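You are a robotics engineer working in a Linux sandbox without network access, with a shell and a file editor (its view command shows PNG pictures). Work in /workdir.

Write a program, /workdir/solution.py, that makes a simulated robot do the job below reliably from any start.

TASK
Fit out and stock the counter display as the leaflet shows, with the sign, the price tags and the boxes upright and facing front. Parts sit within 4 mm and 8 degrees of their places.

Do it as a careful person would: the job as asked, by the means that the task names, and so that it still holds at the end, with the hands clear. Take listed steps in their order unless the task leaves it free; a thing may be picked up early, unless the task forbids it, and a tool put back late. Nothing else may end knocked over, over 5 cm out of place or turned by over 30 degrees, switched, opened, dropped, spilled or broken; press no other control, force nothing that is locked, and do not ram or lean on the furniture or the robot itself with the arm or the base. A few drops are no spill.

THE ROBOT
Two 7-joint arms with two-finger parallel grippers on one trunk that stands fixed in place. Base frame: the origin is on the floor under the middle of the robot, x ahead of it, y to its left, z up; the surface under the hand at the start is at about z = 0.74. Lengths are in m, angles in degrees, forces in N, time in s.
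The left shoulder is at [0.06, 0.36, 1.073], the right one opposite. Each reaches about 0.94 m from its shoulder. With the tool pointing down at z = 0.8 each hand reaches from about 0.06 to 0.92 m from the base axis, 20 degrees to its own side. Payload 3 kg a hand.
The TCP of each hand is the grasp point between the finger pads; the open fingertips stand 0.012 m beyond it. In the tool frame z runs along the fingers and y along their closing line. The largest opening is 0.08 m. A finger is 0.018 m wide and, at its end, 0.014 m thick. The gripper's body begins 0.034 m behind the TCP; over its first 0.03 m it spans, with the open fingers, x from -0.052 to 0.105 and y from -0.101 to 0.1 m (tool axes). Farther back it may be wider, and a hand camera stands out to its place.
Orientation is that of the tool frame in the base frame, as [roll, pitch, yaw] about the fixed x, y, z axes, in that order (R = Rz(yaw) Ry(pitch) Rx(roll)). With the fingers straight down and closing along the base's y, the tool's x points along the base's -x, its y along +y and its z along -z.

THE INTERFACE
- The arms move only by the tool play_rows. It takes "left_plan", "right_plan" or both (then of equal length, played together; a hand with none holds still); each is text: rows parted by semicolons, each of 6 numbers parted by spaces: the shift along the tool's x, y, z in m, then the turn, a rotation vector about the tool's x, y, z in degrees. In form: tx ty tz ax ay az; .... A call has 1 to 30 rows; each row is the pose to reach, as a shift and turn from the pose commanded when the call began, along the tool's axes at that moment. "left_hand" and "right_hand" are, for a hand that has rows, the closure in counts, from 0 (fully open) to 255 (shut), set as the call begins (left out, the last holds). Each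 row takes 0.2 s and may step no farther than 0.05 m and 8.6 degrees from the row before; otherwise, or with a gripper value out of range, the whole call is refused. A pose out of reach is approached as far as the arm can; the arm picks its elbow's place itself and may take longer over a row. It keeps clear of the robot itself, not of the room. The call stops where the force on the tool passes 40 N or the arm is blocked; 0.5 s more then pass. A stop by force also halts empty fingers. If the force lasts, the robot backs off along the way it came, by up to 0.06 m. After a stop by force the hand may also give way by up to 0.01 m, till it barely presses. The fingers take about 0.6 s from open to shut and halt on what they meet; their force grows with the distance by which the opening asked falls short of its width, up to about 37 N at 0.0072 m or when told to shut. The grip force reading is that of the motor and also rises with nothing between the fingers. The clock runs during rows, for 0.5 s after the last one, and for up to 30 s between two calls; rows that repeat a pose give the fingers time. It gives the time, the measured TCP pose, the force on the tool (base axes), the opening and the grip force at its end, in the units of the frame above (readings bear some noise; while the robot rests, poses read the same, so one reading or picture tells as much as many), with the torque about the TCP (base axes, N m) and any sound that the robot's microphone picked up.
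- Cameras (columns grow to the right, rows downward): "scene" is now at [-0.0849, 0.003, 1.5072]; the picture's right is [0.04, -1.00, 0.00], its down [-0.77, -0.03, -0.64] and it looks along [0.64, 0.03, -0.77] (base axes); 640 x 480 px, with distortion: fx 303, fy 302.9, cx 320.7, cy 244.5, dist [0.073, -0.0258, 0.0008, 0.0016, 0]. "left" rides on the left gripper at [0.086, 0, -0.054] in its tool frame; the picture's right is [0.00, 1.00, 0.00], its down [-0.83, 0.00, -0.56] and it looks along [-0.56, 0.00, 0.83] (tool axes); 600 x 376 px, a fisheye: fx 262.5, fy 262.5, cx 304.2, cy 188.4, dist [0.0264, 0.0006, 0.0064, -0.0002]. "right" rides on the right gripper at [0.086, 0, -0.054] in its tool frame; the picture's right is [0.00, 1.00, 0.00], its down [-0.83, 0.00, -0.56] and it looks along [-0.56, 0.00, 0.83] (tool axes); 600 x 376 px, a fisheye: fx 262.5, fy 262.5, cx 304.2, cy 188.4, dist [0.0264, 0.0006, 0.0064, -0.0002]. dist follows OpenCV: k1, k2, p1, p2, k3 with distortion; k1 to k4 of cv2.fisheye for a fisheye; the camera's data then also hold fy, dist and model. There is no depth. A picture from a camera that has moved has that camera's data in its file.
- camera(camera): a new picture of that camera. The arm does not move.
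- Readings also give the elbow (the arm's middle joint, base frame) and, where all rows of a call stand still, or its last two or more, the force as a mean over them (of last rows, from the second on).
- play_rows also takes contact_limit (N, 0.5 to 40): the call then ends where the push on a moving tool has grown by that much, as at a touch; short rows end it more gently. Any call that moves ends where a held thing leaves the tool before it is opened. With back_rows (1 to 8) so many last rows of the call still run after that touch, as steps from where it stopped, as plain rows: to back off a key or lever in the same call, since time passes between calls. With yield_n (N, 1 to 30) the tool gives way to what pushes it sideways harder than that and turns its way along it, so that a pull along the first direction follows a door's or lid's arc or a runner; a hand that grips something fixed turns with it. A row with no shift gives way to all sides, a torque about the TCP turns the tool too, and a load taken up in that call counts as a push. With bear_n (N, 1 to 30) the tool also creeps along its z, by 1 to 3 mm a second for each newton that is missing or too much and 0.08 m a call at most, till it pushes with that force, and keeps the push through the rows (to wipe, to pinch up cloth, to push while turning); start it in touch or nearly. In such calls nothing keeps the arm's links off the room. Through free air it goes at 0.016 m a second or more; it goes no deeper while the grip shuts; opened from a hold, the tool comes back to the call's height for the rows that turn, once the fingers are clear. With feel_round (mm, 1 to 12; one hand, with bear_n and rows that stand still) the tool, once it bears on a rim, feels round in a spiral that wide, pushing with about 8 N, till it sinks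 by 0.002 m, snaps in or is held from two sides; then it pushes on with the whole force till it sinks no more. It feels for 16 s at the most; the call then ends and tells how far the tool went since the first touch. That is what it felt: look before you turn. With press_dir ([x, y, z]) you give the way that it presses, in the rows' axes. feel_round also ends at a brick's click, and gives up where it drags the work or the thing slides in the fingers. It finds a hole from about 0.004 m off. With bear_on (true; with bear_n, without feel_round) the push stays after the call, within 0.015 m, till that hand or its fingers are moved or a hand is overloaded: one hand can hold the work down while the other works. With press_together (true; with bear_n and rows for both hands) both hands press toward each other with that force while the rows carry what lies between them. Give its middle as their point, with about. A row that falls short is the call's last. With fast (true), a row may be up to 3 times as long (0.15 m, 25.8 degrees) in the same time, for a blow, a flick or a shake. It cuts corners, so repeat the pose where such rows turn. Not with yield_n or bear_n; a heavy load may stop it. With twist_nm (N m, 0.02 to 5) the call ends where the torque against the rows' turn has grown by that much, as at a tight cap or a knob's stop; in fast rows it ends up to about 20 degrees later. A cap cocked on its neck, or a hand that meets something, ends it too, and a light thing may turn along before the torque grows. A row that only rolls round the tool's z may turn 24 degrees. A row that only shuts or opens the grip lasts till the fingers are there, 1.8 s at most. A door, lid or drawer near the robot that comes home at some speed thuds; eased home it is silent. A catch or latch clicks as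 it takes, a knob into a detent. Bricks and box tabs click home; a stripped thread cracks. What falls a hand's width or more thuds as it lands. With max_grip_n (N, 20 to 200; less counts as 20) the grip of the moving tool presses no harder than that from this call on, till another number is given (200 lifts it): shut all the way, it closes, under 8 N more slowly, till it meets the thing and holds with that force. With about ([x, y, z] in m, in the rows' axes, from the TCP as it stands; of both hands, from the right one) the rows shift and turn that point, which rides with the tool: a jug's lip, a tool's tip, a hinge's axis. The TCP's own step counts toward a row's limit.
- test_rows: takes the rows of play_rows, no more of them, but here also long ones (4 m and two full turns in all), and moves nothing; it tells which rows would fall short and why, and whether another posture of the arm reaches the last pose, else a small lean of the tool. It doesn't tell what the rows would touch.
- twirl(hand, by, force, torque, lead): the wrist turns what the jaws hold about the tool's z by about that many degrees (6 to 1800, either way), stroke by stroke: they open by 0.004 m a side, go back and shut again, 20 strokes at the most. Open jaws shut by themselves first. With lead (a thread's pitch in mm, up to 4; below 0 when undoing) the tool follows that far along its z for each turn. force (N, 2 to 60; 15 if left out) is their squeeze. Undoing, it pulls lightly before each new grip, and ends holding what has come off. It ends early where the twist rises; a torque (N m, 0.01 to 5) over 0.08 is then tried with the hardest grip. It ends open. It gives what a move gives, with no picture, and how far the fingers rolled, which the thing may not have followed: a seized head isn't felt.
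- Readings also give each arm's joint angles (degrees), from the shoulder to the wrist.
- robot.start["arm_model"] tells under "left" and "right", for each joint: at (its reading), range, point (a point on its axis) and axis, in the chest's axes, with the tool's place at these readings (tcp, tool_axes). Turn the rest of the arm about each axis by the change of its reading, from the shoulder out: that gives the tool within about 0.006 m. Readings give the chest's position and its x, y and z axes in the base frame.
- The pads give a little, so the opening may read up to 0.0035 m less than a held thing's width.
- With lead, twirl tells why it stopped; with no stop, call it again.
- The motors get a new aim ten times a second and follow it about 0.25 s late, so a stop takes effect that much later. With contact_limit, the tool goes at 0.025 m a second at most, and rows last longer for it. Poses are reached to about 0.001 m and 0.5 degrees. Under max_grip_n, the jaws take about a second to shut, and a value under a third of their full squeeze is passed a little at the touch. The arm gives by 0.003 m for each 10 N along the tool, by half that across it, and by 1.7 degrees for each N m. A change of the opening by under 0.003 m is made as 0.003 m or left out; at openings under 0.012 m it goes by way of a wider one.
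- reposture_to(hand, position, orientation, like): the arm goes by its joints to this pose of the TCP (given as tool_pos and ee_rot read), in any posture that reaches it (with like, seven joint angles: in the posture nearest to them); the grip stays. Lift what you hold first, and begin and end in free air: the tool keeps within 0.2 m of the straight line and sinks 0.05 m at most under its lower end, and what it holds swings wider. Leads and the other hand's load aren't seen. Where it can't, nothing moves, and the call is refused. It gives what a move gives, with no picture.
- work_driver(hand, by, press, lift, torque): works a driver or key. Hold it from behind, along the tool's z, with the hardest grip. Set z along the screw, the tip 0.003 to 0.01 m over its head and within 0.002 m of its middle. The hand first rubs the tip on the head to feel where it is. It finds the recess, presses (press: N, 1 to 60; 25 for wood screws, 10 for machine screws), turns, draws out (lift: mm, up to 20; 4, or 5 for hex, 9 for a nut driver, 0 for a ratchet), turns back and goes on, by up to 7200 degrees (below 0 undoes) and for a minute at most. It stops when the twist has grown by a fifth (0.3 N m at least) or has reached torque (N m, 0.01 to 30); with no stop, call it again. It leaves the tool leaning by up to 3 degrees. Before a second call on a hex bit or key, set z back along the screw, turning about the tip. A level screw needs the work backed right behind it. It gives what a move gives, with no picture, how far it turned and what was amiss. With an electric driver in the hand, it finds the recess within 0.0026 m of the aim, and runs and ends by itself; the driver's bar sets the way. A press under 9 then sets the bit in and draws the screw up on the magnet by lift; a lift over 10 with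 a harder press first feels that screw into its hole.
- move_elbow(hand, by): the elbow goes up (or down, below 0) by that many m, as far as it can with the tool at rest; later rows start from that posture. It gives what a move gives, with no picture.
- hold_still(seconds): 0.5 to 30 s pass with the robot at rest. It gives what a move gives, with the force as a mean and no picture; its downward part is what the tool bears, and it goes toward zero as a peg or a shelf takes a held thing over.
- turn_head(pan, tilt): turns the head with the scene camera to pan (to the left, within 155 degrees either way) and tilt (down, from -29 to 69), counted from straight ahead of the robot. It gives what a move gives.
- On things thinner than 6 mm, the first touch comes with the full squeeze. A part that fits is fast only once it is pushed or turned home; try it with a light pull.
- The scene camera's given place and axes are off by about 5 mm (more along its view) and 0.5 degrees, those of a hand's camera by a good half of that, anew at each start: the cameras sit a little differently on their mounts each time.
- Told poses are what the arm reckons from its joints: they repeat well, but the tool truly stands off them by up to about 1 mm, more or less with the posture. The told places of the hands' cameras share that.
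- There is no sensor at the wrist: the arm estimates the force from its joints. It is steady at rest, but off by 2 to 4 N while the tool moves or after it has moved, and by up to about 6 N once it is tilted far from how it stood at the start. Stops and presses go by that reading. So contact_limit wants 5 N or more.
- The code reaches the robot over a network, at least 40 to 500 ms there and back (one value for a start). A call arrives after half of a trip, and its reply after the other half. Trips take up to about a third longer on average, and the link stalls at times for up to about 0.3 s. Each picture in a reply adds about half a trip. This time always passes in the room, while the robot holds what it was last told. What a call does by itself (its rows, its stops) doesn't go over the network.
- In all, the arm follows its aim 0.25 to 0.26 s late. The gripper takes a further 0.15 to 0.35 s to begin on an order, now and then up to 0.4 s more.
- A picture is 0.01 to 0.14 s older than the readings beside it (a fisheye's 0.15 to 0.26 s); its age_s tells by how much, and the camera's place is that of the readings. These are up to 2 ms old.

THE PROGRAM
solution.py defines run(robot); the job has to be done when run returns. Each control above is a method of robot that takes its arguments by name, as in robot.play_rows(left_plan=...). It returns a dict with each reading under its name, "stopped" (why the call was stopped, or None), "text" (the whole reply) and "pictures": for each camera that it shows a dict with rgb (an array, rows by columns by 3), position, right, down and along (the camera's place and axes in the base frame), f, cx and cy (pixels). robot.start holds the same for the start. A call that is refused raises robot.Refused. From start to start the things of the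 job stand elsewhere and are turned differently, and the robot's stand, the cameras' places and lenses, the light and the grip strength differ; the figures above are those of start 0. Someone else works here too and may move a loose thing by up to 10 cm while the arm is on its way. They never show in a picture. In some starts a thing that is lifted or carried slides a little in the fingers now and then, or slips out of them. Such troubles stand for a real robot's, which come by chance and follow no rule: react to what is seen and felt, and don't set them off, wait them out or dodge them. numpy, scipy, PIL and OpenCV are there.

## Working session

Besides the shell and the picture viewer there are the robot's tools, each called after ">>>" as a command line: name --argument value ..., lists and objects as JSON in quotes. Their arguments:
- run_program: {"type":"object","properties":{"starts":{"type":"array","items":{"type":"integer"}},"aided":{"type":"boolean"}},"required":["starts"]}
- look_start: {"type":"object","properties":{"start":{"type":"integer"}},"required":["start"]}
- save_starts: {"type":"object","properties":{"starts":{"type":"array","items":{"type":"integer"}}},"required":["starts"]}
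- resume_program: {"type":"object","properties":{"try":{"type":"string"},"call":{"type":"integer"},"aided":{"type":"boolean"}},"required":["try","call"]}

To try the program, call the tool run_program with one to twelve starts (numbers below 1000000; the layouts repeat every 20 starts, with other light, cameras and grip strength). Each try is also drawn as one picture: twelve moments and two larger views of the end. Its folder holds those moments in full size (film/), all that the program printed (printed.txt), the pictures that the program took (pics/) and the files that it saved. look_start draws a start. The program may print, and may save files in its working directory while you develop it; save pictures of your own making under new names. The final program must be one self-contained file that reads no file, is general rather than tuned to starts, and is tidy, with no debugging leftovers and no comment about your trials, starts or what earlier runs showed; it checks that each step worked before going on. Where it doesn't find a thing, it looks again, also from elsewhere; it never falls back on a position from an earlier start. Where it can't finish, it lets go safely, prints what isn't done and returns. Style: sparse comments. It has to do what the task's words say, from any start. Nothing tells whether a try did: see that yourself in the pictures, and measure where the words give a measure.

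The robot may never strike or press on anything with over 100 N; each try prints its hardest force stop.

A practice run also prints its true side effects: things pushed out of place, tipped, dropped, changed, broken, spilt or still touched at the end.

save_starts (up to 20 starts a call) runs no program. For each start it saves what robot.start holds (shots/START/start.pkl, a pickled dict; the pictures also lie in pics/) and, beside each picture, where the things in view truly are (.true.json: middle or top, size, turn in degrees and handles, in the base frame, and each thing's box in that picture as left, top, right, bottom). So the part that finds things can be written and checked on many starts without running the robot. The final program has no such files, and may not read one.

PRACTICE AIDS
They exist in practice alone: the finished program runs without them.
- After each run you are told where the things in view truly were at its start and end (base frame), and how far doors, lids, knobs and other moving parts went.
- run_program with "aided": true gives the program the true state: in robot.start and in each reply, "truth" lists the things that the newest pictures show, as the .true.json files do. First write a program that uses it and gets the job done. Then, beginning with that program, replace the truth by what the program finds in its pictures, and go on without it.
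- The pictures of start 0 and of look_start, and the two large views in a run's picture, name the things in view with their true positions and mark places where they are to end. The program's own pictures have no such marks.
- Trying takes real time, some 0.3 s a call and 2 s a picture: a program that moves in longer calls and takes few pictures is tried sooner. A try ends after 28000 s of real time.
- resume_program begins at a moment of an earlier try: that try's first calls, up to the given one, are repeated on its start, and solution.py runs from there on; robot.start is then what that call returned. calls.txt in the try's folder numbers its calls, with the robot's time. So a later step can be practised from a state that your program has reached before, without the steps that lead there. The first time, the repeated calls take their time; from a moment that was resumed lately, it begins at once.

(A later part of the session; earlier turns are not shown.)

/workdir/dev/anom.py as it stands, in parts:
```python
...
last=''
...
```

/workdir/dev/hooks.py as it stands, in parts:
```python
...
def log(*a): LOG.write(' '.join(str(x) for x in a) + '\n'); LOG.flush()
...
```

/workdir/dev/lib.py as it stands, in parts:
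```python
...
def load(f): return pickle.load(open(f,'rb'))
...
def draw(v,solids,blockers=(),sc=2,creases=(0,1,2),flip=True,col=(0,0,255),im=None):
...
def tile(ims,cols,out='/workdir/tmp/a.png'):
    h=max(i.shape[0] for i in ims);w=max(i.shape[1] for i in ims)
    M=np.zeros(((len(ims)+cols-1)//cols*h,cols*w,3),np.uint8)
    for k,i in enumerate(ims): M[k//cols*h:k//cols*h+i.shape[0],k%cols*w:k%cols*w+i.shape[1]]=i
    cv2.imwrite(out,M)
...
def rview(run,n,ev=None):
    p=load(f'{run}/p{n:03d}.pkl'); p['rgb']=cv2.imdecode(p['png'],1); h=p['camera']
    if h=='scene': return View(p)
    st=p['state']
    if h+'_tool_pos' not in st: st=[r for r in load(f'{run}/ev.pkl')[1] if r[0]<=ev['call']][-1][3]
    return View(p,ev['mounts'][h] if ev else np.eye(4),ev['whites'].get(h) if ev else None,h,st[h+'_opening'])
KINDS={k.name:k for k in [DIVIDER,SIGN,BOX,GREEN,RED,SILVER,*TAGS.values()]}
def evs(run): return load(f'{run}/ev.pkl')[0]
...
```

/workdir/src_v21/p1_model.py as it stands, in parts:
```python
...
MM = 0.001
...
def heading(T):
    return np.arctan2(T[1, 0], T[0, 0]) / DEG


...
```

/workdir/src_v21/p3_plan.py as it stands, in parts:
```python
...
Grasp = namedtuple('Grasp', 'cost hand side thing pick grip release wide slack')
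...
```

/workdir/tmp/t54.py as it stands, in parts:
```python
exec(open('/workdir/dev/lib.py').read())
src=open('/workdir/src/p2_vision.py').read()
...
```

View /workdir/runs/047_start168/film.png

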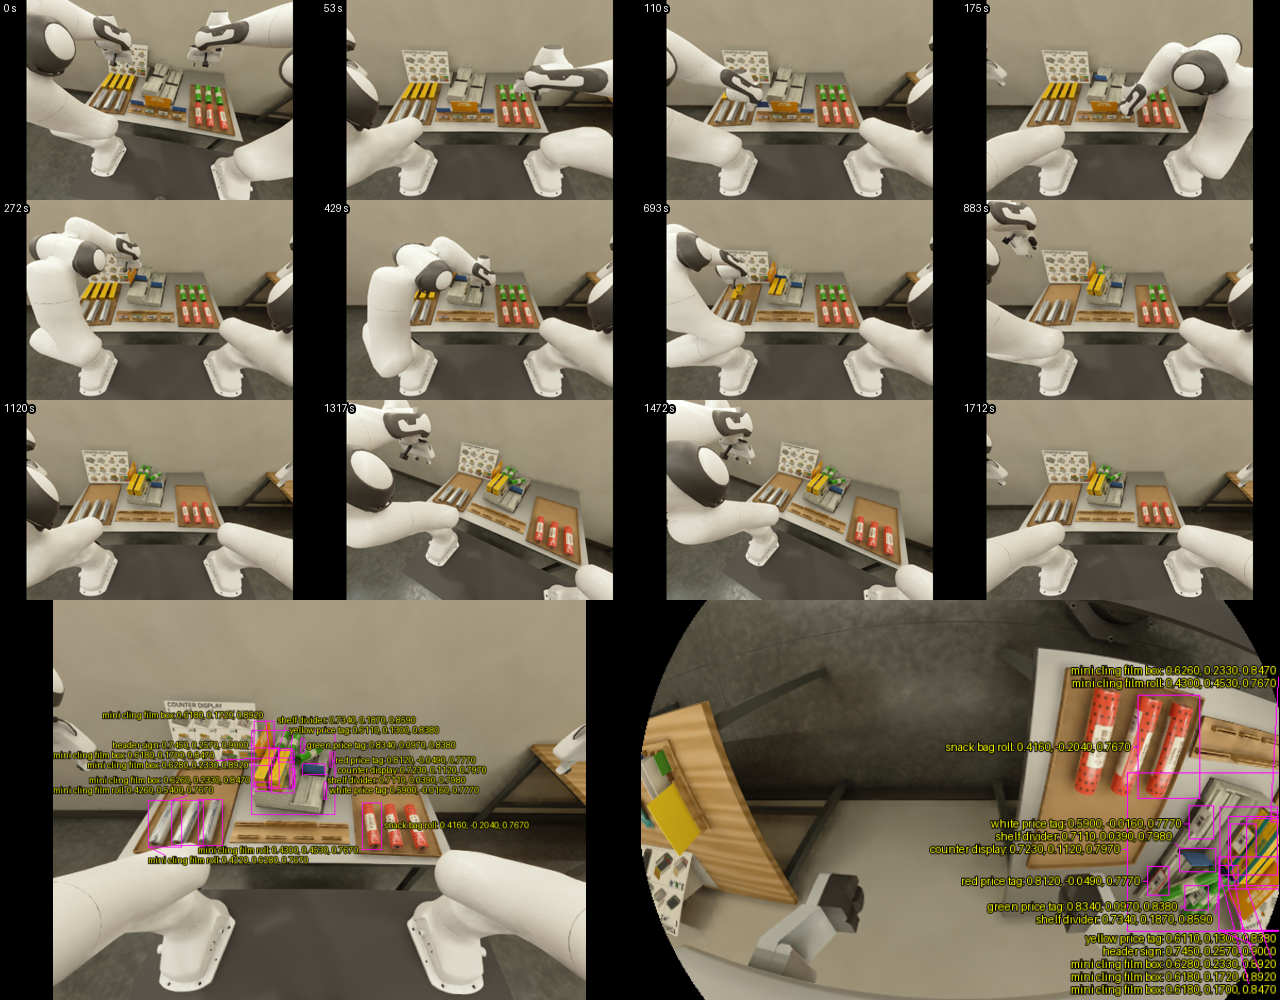

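```bash
cd /workdir; sed -n 165,194p runs/047_start168/log.txt | cut -c1-150; cat > tmp/show.py <<'E'
exec(open('/workdir/dev/lib.py').read())
run='/workdir/runs/'+sys.argv[1]; E=evs(run); ims=[]
for n in map(int,sys.argv[3:]):
    e=min(E,key=lambda e:abs(e['pic']-n)+0.1*(e['pic']>n))
    v=rview(run,n,e); im=draw(v,[],sc=1.2); cv2.putText(im,str(n),(5,25),0,0.9,(255,255,255),2); ims.append(im)
tile(ims,int(sys.argv[2]))
E
python3 tmp/show.py 047_start168 2 99 100 101 102 104 105
```

```text
  note p84 #410 off [-0.3 1.0 0.1 0.0 -0.2 -0.6] true[0.6 1.2 0.2] y0 t0
green roll, back: l c19.4 s57 cam+1 ln19 rl-0 rel[0 15] t=768
  pre p85 #413 sup0.90 [-0.3 1.3 0.0 -0.0 0.1 -0.2] e0.84 
  near p86 #419 sup0.90 [-1.3 -0.2 -0.0 -0.0 0.0 -0.1] e0.89 
  gripped p87 #423 op43.3 F[-1.3 0.5 1.3]  d[0.0 0.0 -0.0 0.0 -0.0 0.0]
  slide p88 #425 m0.95 [0.0 -0.1 0.7]
  watch p88 #425 op43.3 F[-1.3 -1.4 0.7]  d[0.0 0.0 -0.0 0.0 -0.0 0.0]
  slide p89 #427 m0.87 [0.0 -0.0 1.3]
  watch p89 #427 op43.3 F[-1.9 0.9 0.0]  d[0.0 0.0 -0.0 0.0 -0.0 0.0]
  sight p89 #427 sup0.40/246 [2.5 0.3 -0.3 -0.2]
  down p89 #431 short1.2 F[-0.6 -0.3 -1.2]  q[3 74 22 38 -27 52 -169]
   #435 reposture_to left [11.8, 34.1, -0.1, 72.9, -1.0, 57.9, -175.9]
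   #436 hold_still right [-45.8, -34.6, 0.6, 139.8, 0.2, 75.0, -45.6]
  post p90 #438 sup0.66 [2.3 -0.2 0.0 -0.0 0.0 -1.0] e0.90 
  note p90 #438 off [2.0 -0.2 0.0 -0.0 0.0 -1.0] 
green roll, front: r c8.8 s-76 cam-1 ln-0 rl41 rel[-11 12] t=849
  pre p91 #442 sup0.96 [-0.6 0.3 -0.1 -0.0 -0.2 -0.1] e0.97 
  near p92 #448 sup0.81 [0.5 0.2 -0.1 0.0 -0.0 -0.1] e0.91 
  gripped p93 #454 op43.3 F[1.8 -2.0 0.3]  d[0.0 -0.0 0.0 -0.0 0.0 0.0]
  slide p94 #456 m0.21 [1.0 1.3 12.2]
  watch p94 #456 op43.3 F[2.6 -1.1 -1.5]  d[0.0 -0.0 0.0 -0.0 0.0 0.0]
  slide p95 #458 m0.35 [0.1 -1.0 4.9]
  watch p95 #458 op43.3 F[1.0 0.5 -0.4]  d[0.0 -0.0 0.0 -0.0 0.0 0.0]
  sight p95 #458 sup0.78/307 [-0.0 -0.7 -0.1 0.0]
  down p95 #462 short0.7 F[1.2 1.7 0.0]  q[12 72 37 55 3 36 24]
   #466 reposture_to right [30.9, 48.5, 0.4, 66.6, 9.2, 36.0, -16.9]
   #467 hold_still right [30.9, 48.5, 0.4, 66.6, 9.1, 36.1, -16.8]
  post p96 #469 sup0.83 [-0.7 0.7 -0.1 -0.0 0.1 0.1] e0.93 
  note p96 #469 off [-0.7 0.8 -0.1 0.0 0.1 0.1] 
green roll, top: l c10.0 s-86 cam-1 ln5 rl32 rel[-0 20] t=938
```

View /workdir/tmp/a.png

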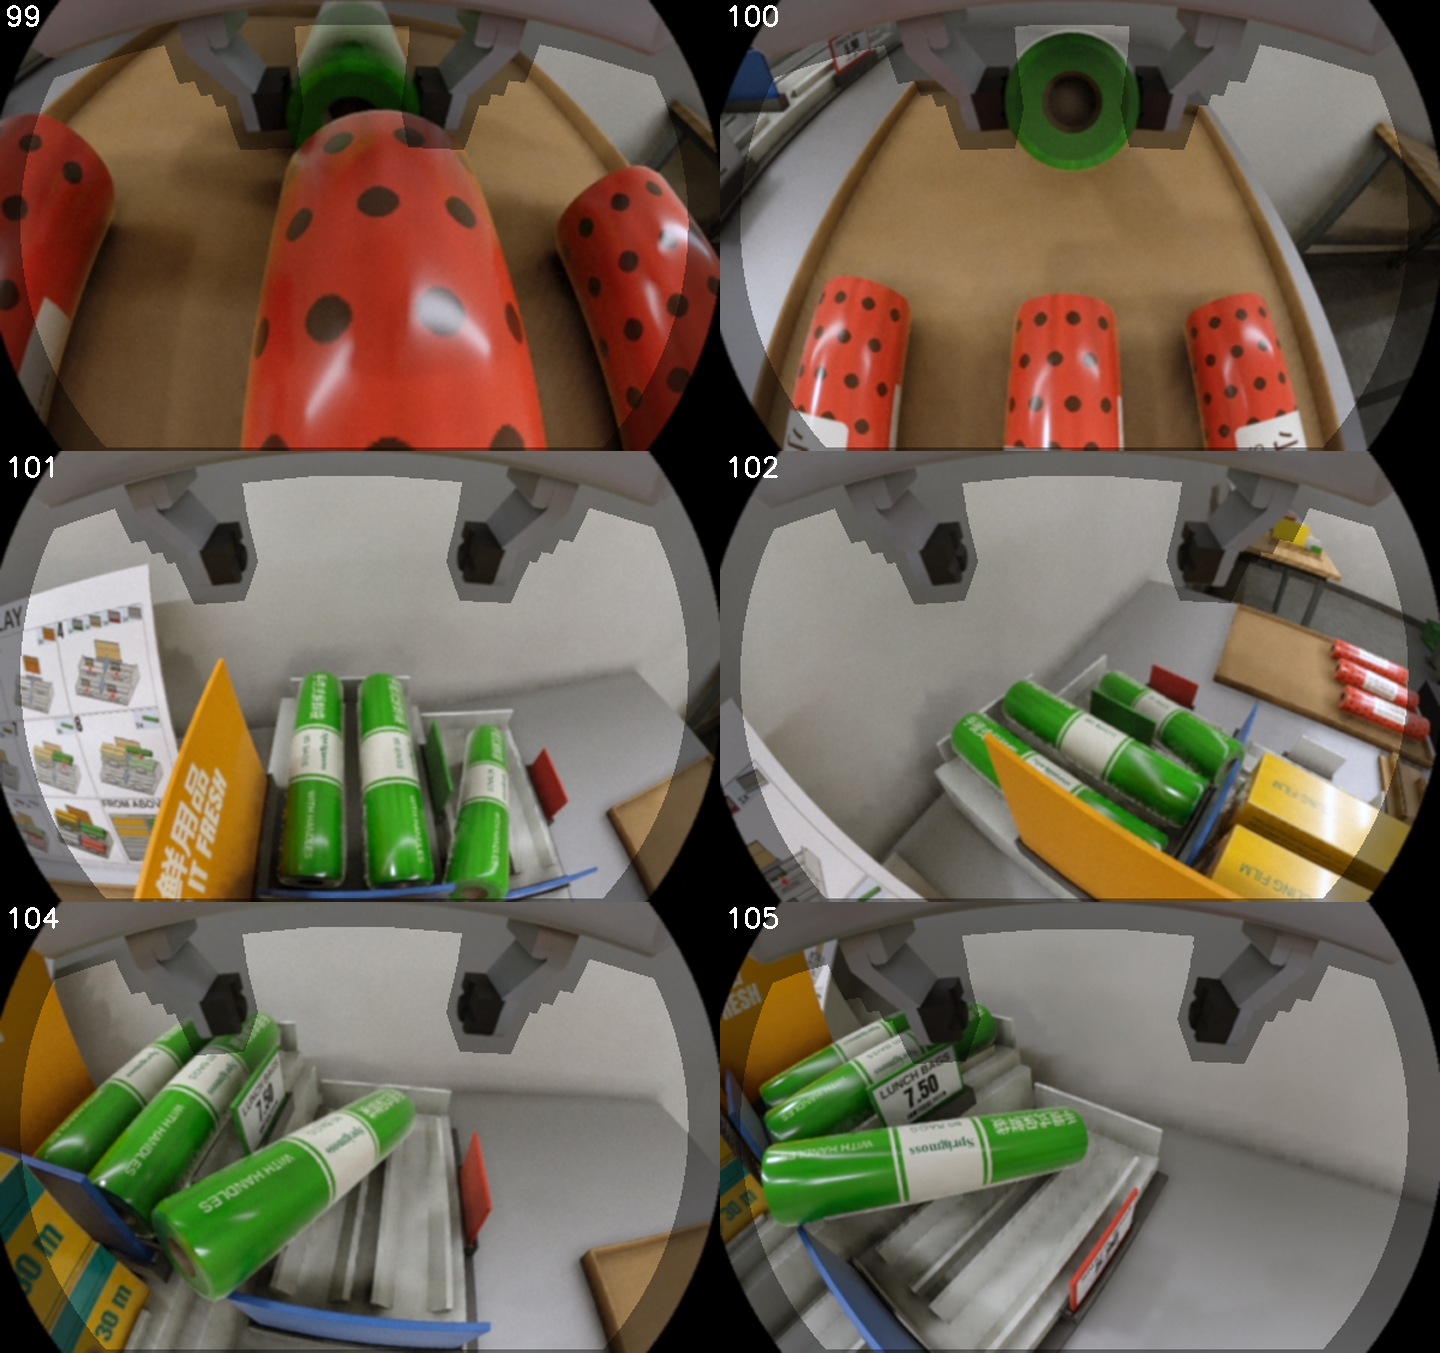

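```bash
cd /workdir; python3 tmp/show.py 047_start188 2 141 142 143 144; cp tmp/a.png tmp/b.png; python3 tmp/show.py 047_start207 2 40 41 42 43; python3 - <<'E'
exec(open('/workdir/dev/lib.py').read())
E,R=load('/workdir/runs/047_start188/ev.pkl')
e=[e for e in E if e['what']=='near' and e['pic']==142][0]
for k,p in e['things']:
    if 'silver' in k: print(k,p[:3,3]*1000,heading(p))
g=[e for e in E if e['what']=='grasp' and e['pic']==140][0]; G=Grasp(*g['grasp']); print(G.thing,G.wide,G.pick)
for r in R:
    if 703<=r[0]<=706: print(r[0],r[1],r[3]['stopped'],r[3].get('left_tool_pos'),r[3].get('left_ft_force'),r[3].get('left_opening'),r[3].get('left_joint angles'))
for run in ('047_start168',):
    E,R=load(f'/workdir/runs/{run}/ev.pkl')
    print([r[3].get('left_grasp_force') for r in R if 484<r[0]<490])
E
```

```text
silver roll [422.27 628.87 766.8 ] 3.624556581358855
silver roll [428.95 453.62 766.78] 4.59957057402139
silver roll [426.23 540.76 766.81] 0.4566189502185756
7 0.07200000000000001 [[ 1.   -0.   -0.01  0.07]
 [ 0.   -1.    0.03 -0.  ]
 [-0.01 -0.03 -1.    0.01]
 [ 0.    0.    0.    1.  ]]
704 play_rows stopped in row 7 (left hand): the force on the tool changed by as much as was asked; the commanded pose now lies on the row's line, as far along as the tool got [0.4956, 0.4577, 0.8011] [1.0, 2.0, 3.6] 0.0721 [-13.8, 16.6, 0.8, 146.5, -6.1, 17.3, -182.7]
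705 play_rows None [0.4955, 0.457, 0.8199] [1.0, 2.3, -0.8] 0.0721 [-14.4, 13.3, 1.5, 147.1, -5.5, 20.0, -183.2]
706 play_rows None [0.4636, 0.4576, 0.8888] [1.8, 0.6, 0.1] 0.0721 [-8.0, -2.2, -5.6, 153.1, -2.4, 29.6, -89.8]
[19.3, 20.4, 0.1]
```

View /workdir/tmp/b.png

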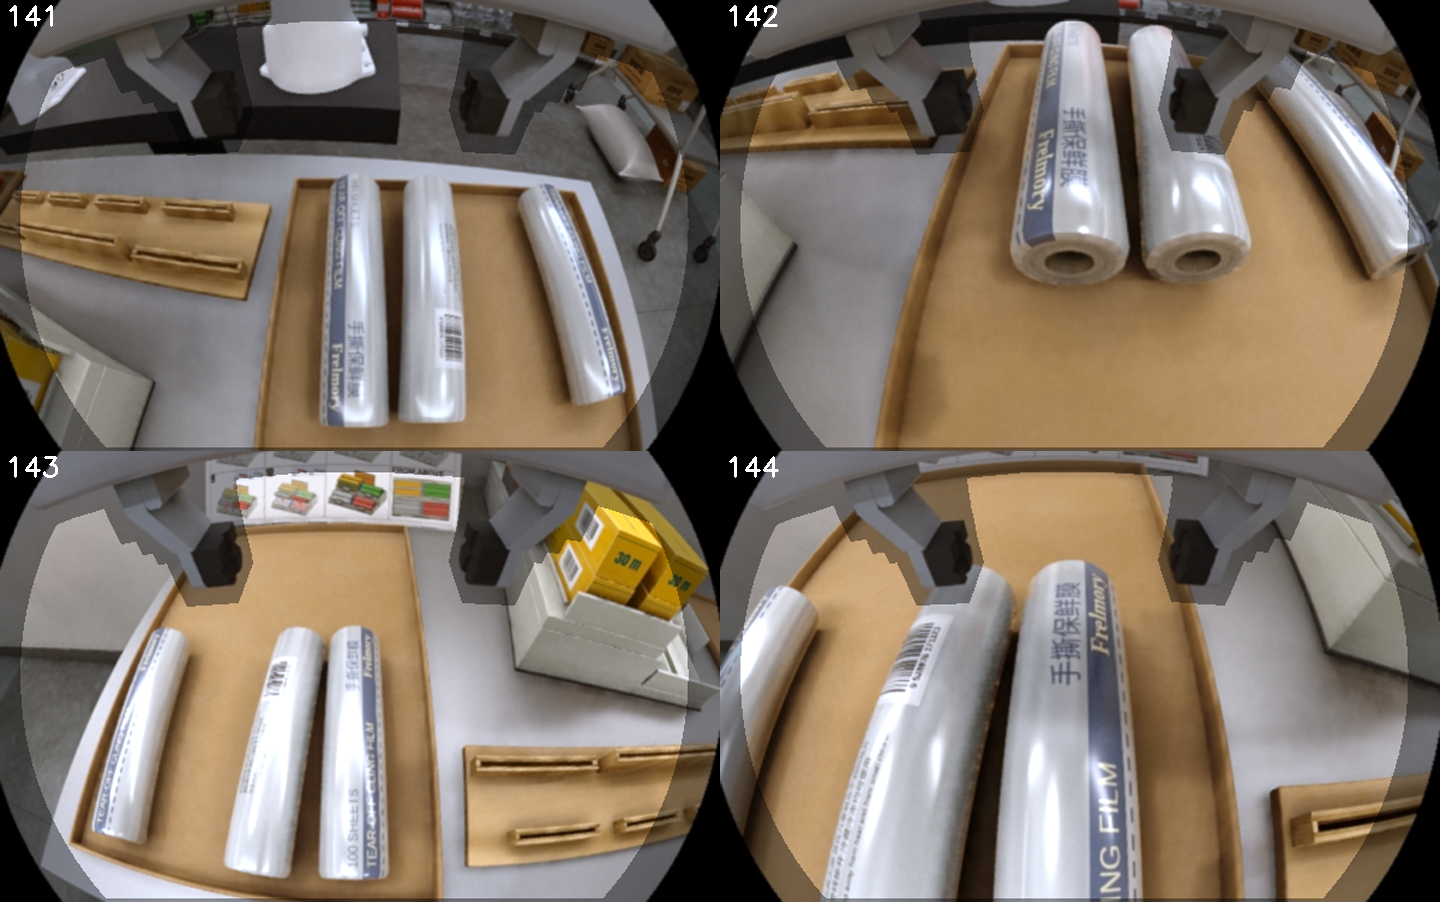

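View /workdir/tmp/a.png

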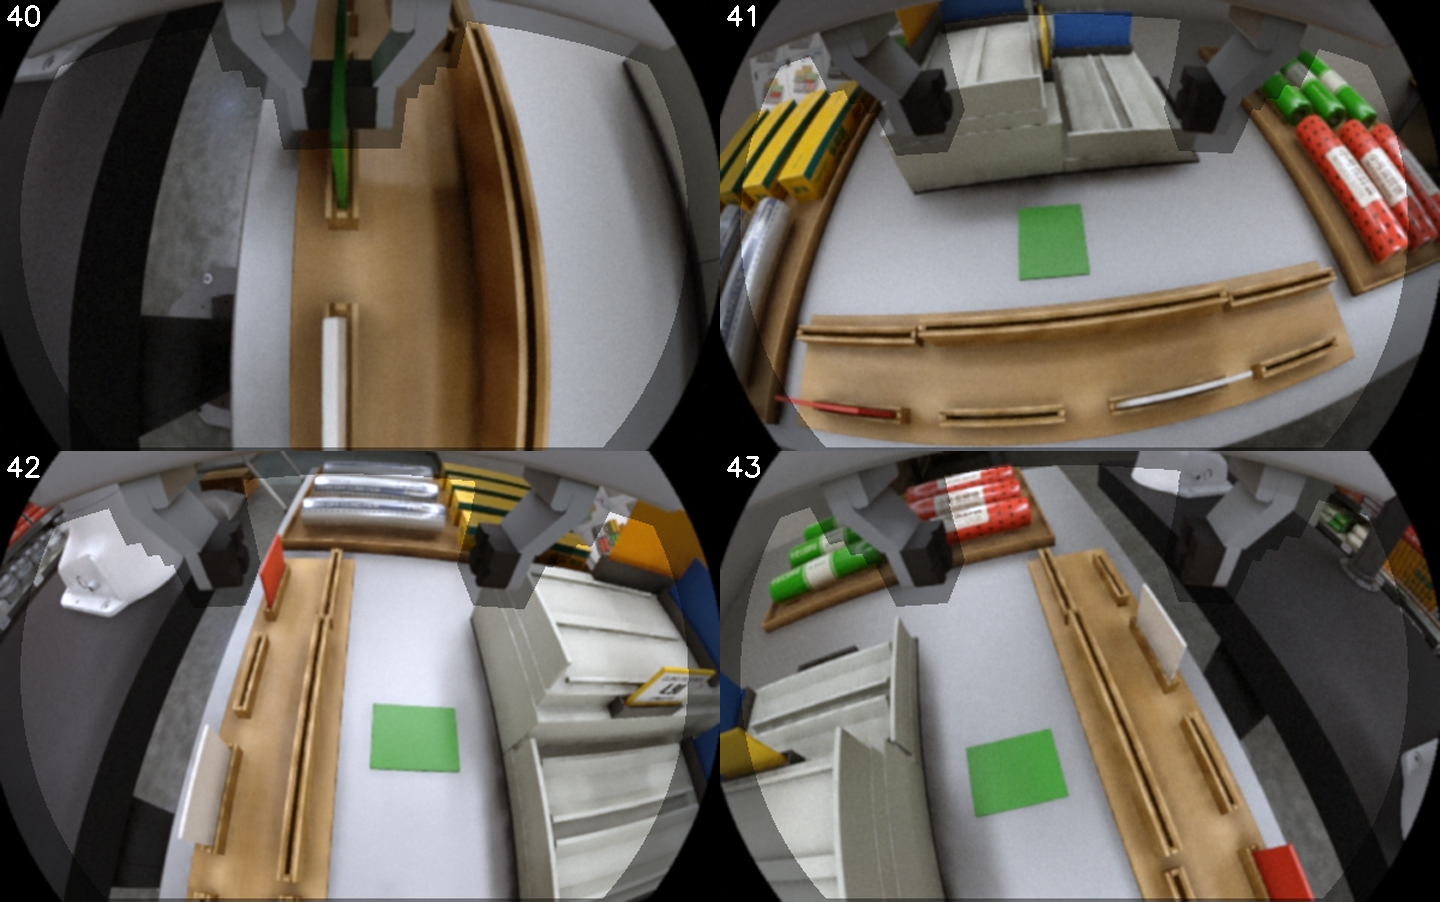

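```bash
cd /workdir; cat > tmp/t55.py <<'E'
exec(open('/workdir/dev/lib.py').read())
import re
rows=[]
for run in sorted(glob.glob('/workdir/runs/0[234]*')):
    if not os.path.exists(run+'/p050.pkl') or run[-15:-12] in ('033','043'): continue
    E,R=load(run+'/ev.pkl'); L=open(run+'/log.txt').read()
    sl={int(a):(float(b),float(c),float(d)) for a,b,c,d in re.findall(r'slide p(\d+) #\d+ m([\d.]+) \[\S+ (\S+) (\S+)\]',L)}
    for i,e in enumerate(E):
        if e['what']=='grasp': hand=e['grasp'][1]
        if e['what']=='gripped' and KINDS[e['kind']].form in('roll','box'):
            f=[r[3][hand+'_grasp_force'] for r in R if r[0]<=e['call']][-1]
            s=[sl[p] for p in (e['pic']+1,e['pic']+2) if p in sl]
            if s: rows.append((e['kind'],abs(e['grip'][0,3])/MM/f,abs(e['grip'][0,3])/MM,f,s,run[-12:],e['pic']))
pickle.dump(rows,open('/workdir/tmp/piv.pkl','wb'))
for k in ('green roll','red roll','silver roll','box'):
    r=sorted([x for x in rows if x[0]==k],key=lambda x:-x[1]); print(k,len(r),'force',np.percentile([x[3] for x in r],[0,10,50,90,100]))
    for x in r[:22 if k!='box' else 12]: print('  %.2f %.0f %.0f'%x[1:4],x[4],*x[5:])
E
python3 tmp/t55.py
```

```text
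green roll 214 force [19.3  22.2  34.8  42.25 45.3 ]
  4.49 87 19 [(0.22, -7.2, 1.4)] 047_start168 99
  4.01 85 21 [(0.42, -1.8, 1.6), (0.38, -1.7, 2.1)] 047_start194 103
  3.97 86 22 [(0.4, 0.0, 0.0), (0.42, 0.1, -0.1)] 029_start108 95
  3.87 76 20 [(0.21, 1.3, 12.2), (0.35, -1.0, 4.9)] 047_start168 93
  3.63 78 22 [(0.67, 0.0, -1.0), (0.52, 0.0, 0.0)] 029_start108 88
  3.39 73 21 [(0.58, 0.1, -0.0), (0.53, 2.2, 6.2)] 047_start187 112
  3.32 66 20 [(0.96, 0.0, 0.0), (0.96, 0.0, 0.0)] 041_start140 84
  3.26 79 24 [(0.5, 2.3, 2.5), (0.37, 4.2, 6.9)] /024_start84 94
  3.22 87 27 [(0.41, -0.1, -0.1), (0.43, -0.1, -0.9)] /024_start94 93
  3.15 87 28 [(0.5, 0.0, 0.0), (0.54, -0.0, -0.2)] 037_start128 100
  3.11 69 22 [(0.61, -0.2, -0.3), (0.55, -0.3, -0.3)] 047_start187 107
  3.08 86 28 [(0.88, 0.0, 0.0), (0.78, 0.0, 0.0)] 041_start129 94
  3.05 84 27 [(0.68, 0.1, -0.1), (0.56, 0.7, -0.0)] 046_start155 99
  3.04 66 22 [(0.97, 0.0, 0.0), (0.95, 0.1, 0.1)] 047_start187 90
  3.03 86 28 [(0.41, 0.0, 0.0), (0.4, -0.1, -0.2)] 037_start114 98
  2.85 57 20 [(0.95, -0.1, 0.7), (0.87, -0.0, 1.3)] 047_start168 87
  2.83 62 22 [(0.97, 0.0, 0.0), (0.94, 0.0, -0.0)] 029_start108 82
  2.81 76 27 [(0.93, 0.1, 0.1), (0.85, -0.0, 0.1)] 037_start118 97
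  2.64 52 20 [(0.93, 0.0, 0.0), (0.86, 0.1, -0.1)] 041_start140 91
  2.63 56 21 [(0.99, 0.0, 0.0), (0.94, 0.5, -3.5)] 047_start187 101
  2.57 85 33 [(0.68, 0.0, 0.0), (0.49, 0.4, 0.3)] 041_start135 107
  2.52 68 27 [(0.94, 0.0, 0.0), (0.86, 0.1, 0.1)] 046_start156 90
red roll 195 force [19.5 24.  34.4 41.5 45.3]
  3.60 79 22 [(0.98, 0.0, 0.0), (0.96, 0.0, 0.0)] 047_start187 124
  3.55 70 20 [(0.95, 0.0, -0.0), (0.78, 0.3, 0.3)] 041_start137 103
  3.51 69 20 [(0.97, 0.0, 0.0), (0.9, -0.1, -0.1)] 041_start140 104
  3.49 75 22 [(0.97, 0.0, 0.0), (0.89, -0.0, 4.0)] 047_start187 118
  3.39 76 22 [(0.53, -0.2, -0.9), (0.63, -0.3, -1.4)] 047_start187 160
  3.32 69 21 [(0.98, 0.0, 0.0), (0.88, 0.4, 0.5)] 029_start105 103
  3.22 69 22 [(0.94, 0.0, 0.0), (0.92, 0.0, 0.0)] 029_start108 101
  3.16 68 22 [(0.9, 0.0, 0.0), (0.83, 0.0, 0.0)] 047_start187 142
  3.12 70 22 [(0.97, 0.0, 0.0), (0.67, 2.2, 7.7)] 047_start194 109
  2.90 71 25 [(0.98, 0.0, 0.0), (0.89, 0.0, 0.0)] 037_start112 101
  2.85 72 25 [(0.95, 0.0, 0.0), (0.88, 0.1, 0.1)] 029_start110 105
  2.77 67 24 [(0.95, 0.0, -0.1), (0.87, -0.0, -0.0)] /024_start84 100
  2.75 70 25 [(0.93, 0.0, 0.0), (0.84, 0.0, 0.0)] 029_start111 100
  2.71 69 26 [(0.91, 0.0, 0.0), (0.81, 0.0, 0.0)] 046_start151 105
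  2.66 52 20 [(0.88, 0.0, 0.0), (0.78, 0.0, 0.0)] 041_start140 111
  2.62 68 26 [(0.96, 0.0, 0.0), (0.85, 0.0, 0.0)] /024_start94 99
  2.61 72 28 [(0.95, 0.0, 0.0), (0.87, 0.0, 0.0)] 041_start129 100
  2.57 68 27 [(0.95, 0.0, 0.0), (0.84, 0.0, -0.0)] 046_start156 102
  2.53 70 28 [(0.95, 0.0, -0.0), (0.89, 0.2, 0.1)] 046_start155 105
  2.52 54 22 [(0.96, -0.0, 0.0), (0.85, -0.1, 0.0)] 029_start108 108
  2.50 70 28 [(0.93, 0.0, 0.0), (0.93, 0.0, 0.0)] 037_start128 106
  2.46 50 20 [(0.9, -0.0, -0.0), (0.84, 0.0, 0.0)] 041_start137 109
silver roll 192 force [19.8  25.42 34.4  41.87 45.5 ]
  3.27 68 21 [(0.47, -1.5, 17.3), (0.5, -10.0, 2.8)] 029_start105 116
  3.10 67 22 [(0.97, 0.0, 0.0), (0.88, -0.1, 0.3)] 029_start108 114
  2.84 63 22 [(0.95, -0.4, 1.6), (0.83, -0.3, 3.0)] 047_start194 122
  2.81 61 22 [(0.96, -0.3, 0.7), (0.87, -0.0, 2.7)] 047_start187 130
  2.80 67 24 [(0.98, -0.1, 0.0), (0.82, -0.3, 0.6)] /024_start84 113
  2.75 56 20 [(0.76, 2.2, 11.8), (0.58, -7.0, 6.4)] 041_start137 115
  2.75 74 27 [(0.98, -0.1, 0.3), (0.91, -0.3, 0.5)] 037_start118 117
  2.73 70 26 [(0.96, 0.0, 0.0), (0.83, 0.0, 0.0)] 029_start110 118
  2.73 55 20 [(0.48, -12.1, -3.2), (0.71, -8.0, 1.7)] 041_start140 118
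  2.64 54 20 [(0.96, 0.0, 0.0), (0.89, -0.4, 0.9)] 041_start140 126
  2.63 67 25 [(0.93, -0.3, 1.3), (0.75, -0.4, 1.5)] 046_start151 117
  2.57 67 26 [(0.96, -0.0, 0.8), (0.79, -0.0, 1.1)] 029_start111 112
  2.57 66 26 [(0.98, 0.0, 0.0), (0.89, 0.3, 0.3)] 037_start112 113
  2.55 78 30 [(0.99, 0.0, 0.0), (0.8, 0.5, 0.6)] 046_start153 134
  2.50 66 26 [(0.99, 0.0, 0.0), (0.83, -0.0, 0.1)] 046_start156 114
  2.50 70 28 [(0.98, 0.0, 0.0), (0.9, 0.0, 0.0)] 046_start155 117
  2.49 67 27 [(0.96, 0.0, 0.0), (0.82, 0.1, 0.3)] 037_start113 123
  2.46 68 27 [(0.97, 0.0, 0.0), (0.88, -0.0, 0.0)] /024_start94 112
  2.44 53 22 [(0.96, -0.1, -0.1), (0.91, 0.0, 0.0)] 047_start187 136
  2.44 68 28 [(0.98, 0.0, -0.0), (0.92, -0.0, 0.4)] 037_start128 118
  2.41 71 30 [(0.95, 0.0, 0.0), (0.92, 0.1, 0.2)] 029_start106 117
  2.39 50 21 [(0.95, -0.2, 0.7), (0.9, -0.0, 1.1)] 029_start105 127
box 294 force [19.7  22.6  34.05 42.07 45.2 ]
  4.18 88 21 [(0.99, 0.0, 0.0), (0.99, 0.0, 0.0)] 029_start105 79
  3.87 77 20 [(0.96, 0.0, 0.0), (0.97, 0.0, 0.0)] 041_start137 78
  3.84 89 23 [(1.0, 0.0, 0.0), (0.91, -1.1, 0.6)] 043_start133 53
  3.78 83 22 [(0.99, 0.0, 0.0), (0.99, 0.0, 0.0)] 047_start194 85
  3.71 83 22 [(0.99, 0.0, 0.0)] 043_start133 62
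  3.63 83 23 [(0.99, 0.0, 0.0)] 043_start133 73
  3.60 83 23 [(0.99, 0.0, 0.0)] 043_start133 59
  3.50 89 26 [(0.95, 0.0, 0.0), (0.96, -0.0, -0.0)] 029_start111 75
  3.48 81 23 [(0.69, 0.2, 0.3), (0.85, 0.0, 0.0)] 041_start133 173
  3.39 89 26 [(0.99, 0.0, 0.0), (0.98, 0.0, 0.0)] 037_start112 77
  3.21 74 23 [(1.0, 0.0, 0.0), (0.28, -0.7, 12.6)] 043_start133 76
  3.18 82 26 [(0.99, 0.0, 0.0), (0.99, 0.0, 0.0)] 046_start151 81
```

```bash
cd /workdir; cat > tmp/t56.py <<'E'
import glob,re
n=0
for f in sorted(glob.glob('/workdir/runs/0[1-4]*/log.txt')):
    b=f.split('/')[-2][:3]
    if b not in ('011','012','014','015','016','024','029','037','041','046','047'): continue
    n+=1; L=open(f).read().split('\n'); head=''; k=0; last=''
    for i,l in enumerate(L):
        if l and not l.startswith(' '): head=l
        if l.startswith('  gripped'): k+=1
        if 'CARRY' in l and ('left the tool' in l or 'empty' in l): print(f.split('/')[-2],k,head[:70],'|',last[:12],l.split('CARRY')[1][:20])
        if l.startswith('  ') and not l.startswith('   '): last=l
print(n)
E
python3 tmp/t56.py; python3 dev/anom.py '047_*' | grep -v ' scan ' | grep -v 'down p' | grep -v 'SETBACK no hand' | grep -v 'fingers met' | cut -c1-140 | head -120
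```

```text
014_start68 10 box, top back: l c2.0 s-31 cam-1 ln0 rl0 rel[-0 0] t=679 |   gripped p7  stopped in row 7 (l
015_start61 9 box, front: l c3.4 s-33 cam-1 ln0 rl0 rel[-0 0] t=637 |   gripped p6  stopped in row 7 (l
015_start65 5 green tag: r c1.1 s1 cam+1 ln-0 rl0 rel[-0 0] t=326 |   gripped p3  stopped in row 13 (
015_start66 9 box, front: l c4.8 s-32 cam-1 ln0 rl0 rel[-0 0] t=617 |   gripped p6  stopped in row 5 (l
015_start66 12 box, top front: l c3.9 s-88 cam-1 ln0 rl0 rel[0 0] t=773 |   gripped p8  stopped in row 7 (l
015_start71 9 box, front: l c4.4 s-32 cam-1 ln0 rl0 rel[0 0] t=601 |   gripped p6  stopped in row 8 (l
015_start71 12 box, top front: l c5.4 s-79 cam-1 ln10 rl0 rel[0 0] t=759 |   gripped p7  stopped in row 10 (
015_start73 9 box, back: l c1.9 s-46 cam-1 ln0 rl0 rel[0 0] t=634 |   gripped p6  stopped in row 11 (
016_start75 10 box, front: l c4.2 s-32 cam-1 ln0 rl0 rel[0 0] t=806 |   gripped p8  stopped in row 5 (l
024_start83 6 white tag: l c0.9 s-0 cam-1 ln0 rl0 rel[0 -0] t=513 |   gripped p5  stopped in row 5 (l
024_start93 9 box, front: l c3.4 s-33 cam-1 ln-0 rl0 rel[0 21] t=565 |   gripped p6  stopped in row 4 (l
024_start99 9 box, front: l c3.6 s-31 cam-1 ln0 rl0 rel[0 20] t=625 |   gripped p6  stopped in row 8 (l
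029_start103 7 red tag: r c1.3 s1 cam+1 ln-0 rl0 rel[0 0] t=460 |   gripped p5  stopped in row 12 (
037_start114 9 box, front: l c4.4 s-32 cam-1 ln0 rl0 rel[0 22] t=663 |   gripped p6  stopped in row 5 (l
041_start131 6 white tag: l c1.0 s-0 cam-1 ln1 rl0 rel[0 0] t=424 |   gripped p4  stopped in row 5 (l
041_start133 8 box, back: l c3.2 s-39 cam-1 ln-0 rl0 rel[-0 -0] t=604 |   watch p59   stopped in row 5 (l
046_start153 8 box, back: l c3.1 s-39 cam-1 ln0 rl0 rel[0 0] t=578 |   gripped p5  stopped in row 7 (l
046_start154 11 top box, front: l c4.9 s-84 cam-1 ln0 rl0 rel[0 21] t=792 |   watch p80   stopped in row 7 (l
046_start159 10 top box, back: l c3.3 s-33 cam-1 ln0 rl0 rel[0 0] t=713 |   watch p77   stopped in row 5 (l
047_start168 14 green roll, top: l c10.0 s-86 cam-1 ln5 rl32 rel[-0 20] t=938 |   watch p100  stopped in row 15 (
047_start188 11 top box, front: l c3.6 s-26 cam-1 ln0 rl0 rel[0 22] t=798 |   watch p85   stopped in row 5 (l
047_start188 12 top box, front: l c7.5 s-32 cam+1 ln-1 rl0 rel[495 -48] t=848 |   gripped p9  stopped in row 6 (l
047_start194 8 box, back: l c3.4 s-39 cam-1 ln-0 rl0 rel[0 0] t=626 |   gripped p6  stopped in row 5 (l
047_start207 5 green tag: l c5.2 s8 cam+1 ln17 rl0 rel[0 -0] t=403 |   gripped p4  stopped in row 7 (l
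112
== 047_start167
sign: l c1.5 s-22 cam-1 ln0 rl0 rel[0 0] t=238
  watch p29 #136 op2.6 F[0.7 -1.4 1.6] true[5.1 0.1 0.3] y-0 t0 d[-5.6 -0.0 -0.1 0.0 0.4 0.2]
  shown p30 #149 sup1.00 [12.9 0.1 4.3 -0.0 -9.4 0.0] e1.00 true[-0.6 -0.2 -0.5] y-0 t9 th0 n142
  watch p32 #153 op2.6 F[2.2 -0.7 0.1] true[-1.3 0.5 0.4] y-0 t0 d[7.8 0.0 4.0 0.0 -9.1 0.2]
  watch p33 #159 op2.6 F[2.0 -1.9 -0.1] true[-0.9 0.3 0.5] y-0 t0 d[7.8 0.0 4.0 0.0 -9.1 0.2]
red tag: l c6.0 s25 cam-1 ln-29 rl0 rel[-10 1] t=556
box, back: l c3.1 s-39 cam-1 ln0 rl0 rel[0 0] t=714
  note p66 #345 ORIENT (0, 0) [1 -1 0 0 -3 -3 0 0]
box, front: l c4.1 s-32 cam-1 ln0 rl0 rel[0 22] t=813
  note p78 #404 off [0.3 3.2 0.2 0.0 -0.7 -0.3] true[-0.8 2.8 0.1] y-0 t0
  note p78 #404 STRAIGHTEN left [-0.5 -3.2 -0.0 0.0 0.0 0.3]
silver roll, top: l c3.8 s23 cam+1 ln-0 rl15 rel[-5 7] t=1841
  sight p155 #791 sup0.37/91 [-1.8 0.6 0.2 0.0]
FINAL 2 unseen; sign [2.0 1.7 1.0]; silver roll, top [2.5 0.4 -0.8]
== 047_start168
red tag: r c4.6 s-8 cam+1 ln11 rl0 rel[0 0] t=453
  note p56 #284 off [-1.8 -1.9 2.6 -1.1 0.0 -0.2] true[-1.2 0.3 -0.7] y-0 t0
box, back: l c3.2 s-37 cam-1 ln0 rl0 rel[0 0] t=533
  note p59 #297 ORIENT (0, 0) [1 -1 0 0 -3 -3 0 0]
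green roll, top: l c10.0 s-86 cam-1 ln5 rl32 rel[-0 20] t=938
  note p100 #489 CARRY stopped in row 15 (left hand): the held thing left the tool
  post p101 #495 sup0.20 [-1.9 0.8 0.0 -0.0 0.0 -1.3] e0.15
  again p102 #499 sup0.26 [0.9 -4.8 0.2 0.0 0.0 -0.0] e0.23
  note p103 #501 SETBACK it is not where it was put
  post p104 #503 sup0.18 [1.6 -0.8 0.0 -0.0 -0.1 1.3] e0.32
  again p105 #510 sup0.18 [-5.8 9.3 -0.0 -0.0 0.0 0.8] e0.26
  post p107 #517 sup0.19 [1.3 3.3 0.1 -0.0 -0.0 -0.3] e0.20
  again p108 #522 sup0.35 [0.0 2.1 -0.0 -0.0 -0.0 6.0] e0.11
  again p111 #534 sup0.34 [9.3 -0.7 0.0 0.0 -0.0 1.2] e0.08
  again p114 #548 sup0.39 [-11.8 -1.7 -0.1 -0.0 0.0 0.8] e0.19
  post p143 #650 sup0.21 [-1.8 0.7 -0.0 -0.0 0.1 -3.0] e0.11
  again p144 #655 sup0.43 [15.4 -1.1 31.8 1.3 19.8 7.7] e0.12
  post p146 #662 sup0.30 [-0.9 0.9 -0.0 0.0 0.0 -1.0] e0.25
  again p147 #667 sup0.35 [5.5 12.6 0.0 0.0 -0.0 3.0] e0.08
  again p150 #679 sup0.38 [8.8 -2.8 0.0 -0.0 -0.0 0.9] e0.14
  again p153 #691 sup0.42 [11.4 -1.4 0.1 0.0 -0.1 2.1] e0.19
FINAL 6 unseen; red tag [-1.9 -1.3 -0.7]; sign [1.6 -0.6 1.1]
== 047_start174
white tag: l c1.1 s4 cam-1 ln0 rl0 rel[0 -0] t=485
red tag: r c1.3 s1 cam+1 ln-0 rl0 rel[0 -0] t=566
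silver roll, top: l c3.2 s-26 cam-1 ln-1 rl14 rel[-7 8] t=1468
  slide p133 #652 m0.77 [-0.2 -1.5 3.9]
  watch p133 #652 op45.6 F[3.1 -1.4 -1.0] true[-0.3 0.7 -0.7] y-0 t32 d[-0.1 -0.0 -0.2 -0.0 3.9 0.0]
FINAL 2 unseen; top box, back [1.9 0.8 0.3]; red roll, front [-0.9 -1.3 0.4]
== 047_start179
silver roll, top: l c3.1 s-27 cam-1 ln-1 rl15 rel[-5 8] t=1561
== 047_start180
sign: l c1.1 s-23 cam-1 ln0 rl0 rel[-0 0] t=220
  watch p28 #125 op2.0 F[0.0 0.7 1.2] true[0.3 -0.8 -26.7] y-1 t0 d[-1.6 0.8 -0.0 -0.0 0.1 0.4]
  shown p29 #134 sup0.99 [2.1 0.0 -26.1 0.0 -0.0 -0.0] e0.99 true[-1.8 -1.0 -0.3] y-1 t0 th-0 n159
  watch p31 #138 op2.0 F[0.1 1.5 0.4] true[-1.0 0.5 -0.2] y0 t0 d[-0.5 -0.2 -26.2 -0.0 0.1 -0.2]
  watch p32 #144 op2.0 F[0.7 0.6 0.4] true[-0.5 0.2 0.0] y-0 t0 d[-0.5 -0.2 -26.2 -0.0 0.1 -0.2]
  note p34 #159 off [1.0 -4.3 0.6 0.0 -0.0 0.2] true[-0.9 -2.1 1.0] y-0 t2
yellow tag: l c1.2 s-1 cam-1 ln0 rl0 rel[0 0] t=333
  watch p38 #176 op2.5 F[-0.2 0.3 1.1] true[3.2 0.1 -8.5] y-0 t1 d[-3.9 -0.2 -0.0 0.0 0.0 0.1]
  shown p39 #185 sup1.00 [4.3 0.0 -9.0 0.0 -0.7 -0.0] e1.00 true[-0.8 0.4 -0.2] y0 t1 th-0 n57
  watch p41 #189 op2.5 F[-1.1 0.7 1.8] true[-1.2 0.7 -0.2] y-0 t0 d[0.6 -0.2 -9.0 0.1 -0.7 0.4]
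  watch p42 #195 op2.5 F[-0.6 1.4 1.5] true[-2.1 -0.2 -0.0] y0 t0 d[0.7 -0.0 -9.0 0.1 -0.7 0.6]
green roll, back: l c11.2 s67 cam+1 ln13 rl-29 rel[2 10] t=978
  sight p98 #481 sup0.35/209 [1.4 -0.3 0.1 -0.2]
green roll, front: r c6.7 s-57 cam+1 ln-4 rl14 rel[-6 9] t=1077
  slide p104 #514 m0.81 [0.8 0.6 -5.3]
  watch p104 #514 op42.5 F[-1.7 1.2 -2.9]  d[0.1 -0.0 -6.0 0.0 5.3 -0.0]
red roll, back: r c6.0 s-70 cam-1 ln-3 rl26 rel[0 15] t=1215
  slide p116 #569 m0.80 [-0.5 0.5 6.6]
  watch p116 #569 op41.8 F[0.0 0.2 -3.9] true[1.4 0.7 -0.1] y-0 t49 d[0.6 0.0 -8.6 -0.0 -6.6 -0.0]
red roll, top: r c2.7 s-24 cam-1 ln-1 rl11 rel[-1 5] t=1506
  sight p140 #688 sup0.34/91 [-1.4 0.7 -0.0 0.5]
silver roll, top: l c3.5 s-22 cam-1 ln1 rl17 rel[-3 9] t=1566
  sight p146 #716 sup0.06/34 [1.5 -0.1 -0.0 0.0]
  note p146 #716 CARRY the display is not where it was
  note p147 #727 SETBACK the display is not where it was
silver roll, top: l c3.4 s30 cam+1 ln-0 rl15 rel[-5 8] t=1686
  sight p158 #770 sup0.36/115 [-2.1 0.4 0.2 0.4]
FINAL 2 unseen; box, back [2.6 -0.3 0.2]; box, front [1.4 -0.8 0.2]
== 047_start187
red tag: l c6.0 s25 cam-1 ln-29 rl0 rel[-10 1] t=479
box, back: l c3.1 s-46 cam-1 ln0 rl0 rel[0 0] t=636
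  note p61 #326 ORIENT (0, 0) [0 -1 0 0 -4 -4 0 0]
top box, front: l c3.6 s-27 cam-1 ln-0 rl0 rel[0 22] t=832
  sight p85 #428 sup0.35/182 [0.2 -2.3 0.1 -0.1]
  note p86 #437 STRAIGHTEN right [0.0 2.4 0.0 0.0 0.0 0.2]
green roll, front: l c7.4 s-56 cam+1 ln-0 rl10 rel[-5 11] t=1098
  slide p103 #532 m0.94 [0.5 0.5 -3.5]
  watch p103 #532 op43.2 F[0.0 0.0 -1.0]  d[0.1 0.7 -3.8 -0.0 3.4 0.6]
red roll, back: l c8.6 s-75 cam-1 ln4 rl23 rel[-0 19] t=1354
  slide p120 #617 m0.89 [0.0 -0.0 4.0]
  watch p120 #617 op42.6 F[-0.6 -0.2 0.8] true[-0.3 1.0 -2.0] y-0 t99 d[-0.5 -0.1 -5.2 0.0 4.0 -0.1]
silver roll, top: l c3.6 s-27 cam-1 ln1 rl21 rel[-1 11] t=1730
  note p157 #805 off [-3.3 -0.3 -0.1 0.0 0.3 -0.1] true[-0.0 31.5 -33.6] y-0 t103
red roll, top: l c8.0 s-76 cam-1 ln1 rl8 rel[0 3] t=1820
FINAL 2 unseen; top box, front [2.1 -2.5 0.3]; silver roll, back [2.7 0.5 0.4]
== 047_start188
yellow tag: l c1.0 s-0 cam-1 ln0 rl0 rel[0 0] t=292
  post p36 #178 sup0.85 [1.7 2.3 0.0 -0.0 -0.1 -0.1] e0.74 true[-1.4 -1.8 0.0] y0 t3
  again p37 #180 sup0.99 [0.9 0.8 0.0 -3.4 0.0 -0.1] e0.99 true[-0.6 -0.3 0.1] y0 t3
green tag: l c2.8 s-17 cam+1 ln5 rl0 rel[0 -0] t=357
white tag: l c1.0 s2 cam-1 ln0 rl0 rel[-0 0] t=442
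  watch p48 #243 op2.6 F[0.0 1.4 0.9] true[4.2 0.1 -9.2] y0 t0 d[-3.4 -0.5 -0.1 0.0 0.0 -0.0]
  shown p49 #252 sup0.90 [2.9 0.0 -10.5 -0.0 -0.4 -0.0] e0.93 true[0.4 -0.2 0.5] y0 t0 th0 n52
  watch p51 #256 op2.6 F[1.6 1.1 -0.1] true[-1.1 -0.0 1.1] y1 t1 d[1.9 -0.1 -10.5 -0.1 -0.5 0.1]
  watch p52 #262 op2.6 F[0.6 0.3 0.3] true[-1.2 -0.7 0.2] y0 t0 d[1.8 -0.1 -10.2 -0.2 -0.6 0.2]
box, back: l c3.2 s-39 cam-1 ln0 rl0 rel[0 0] t=613
  note p62 #322 ORIENT (0, 0) [1 -1 0 0 -3 -3 0 0]
top box, front: l c3.6 s-26 cam-1 ln0 rl0 rel[0 22] t=798
  note p85 #419 CARRY stopped in row 5 (left hand): the held thing left the tool
top box, front: l c6.3 s-20 cam+1 ln-0 rl0 rel[0 22] t=836
  pre p87 #428 sup0.97 [-1.2 0.3 -0.1 0.0 -0.0 -0.0] e0.98 true[0.6 -1.2 -0.1] y-0 t90
  note p87 #428 ORIENT (-90, 0) [-1 0 0 0 1 -1 0 0]
top box, front: l c7.5 s-32 cam+1 ln-1 rl0 rel[495 -48] t=848
  pre p88 #430 sup0.94 [-0.2 0.3 -0.1 0.0 0.0 0.0] e1.00 true[0.8 -1.4 -0.0] y-0 t90
  note p88 #430 ORIENT (-90, 0) [-1 0 0 0 1 -1 0 0]
  gripped p90 #437 op44.9 F[1.5 1.0 2.0] true[1.1 -0.6 -0.0] y-0 t90 d[0.0 -0.0 0.0 0.0 0.0 -0.0]
  note p90 #438 CARRY stopped in row 6 (left hand): the held thing left the tool
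top box, front: l c6.6 s-27 cam-1 ln-0 rl0 rel[0 21] t=921
  pre p94 #451 sup0.95 [-0.0 0.5 -0.2 0.0 0.2 0.1] e0.98 true[0.1 -0.2 -0.1] y0 t90
  note p94 #451 ORIENT (-90, 0) [-1 0 0 0 1 -1 0 0]
top box, front: l c6.8 s20 cam+1 ln-3 rl0 rel[495 -48] t=926
  pre p95 #454 sup0.95 [-1.0 0.7 -0.2 0.0 -0.1 -0.0] e1.00 true[1.1 -0.9 0.0] y0 t90
```

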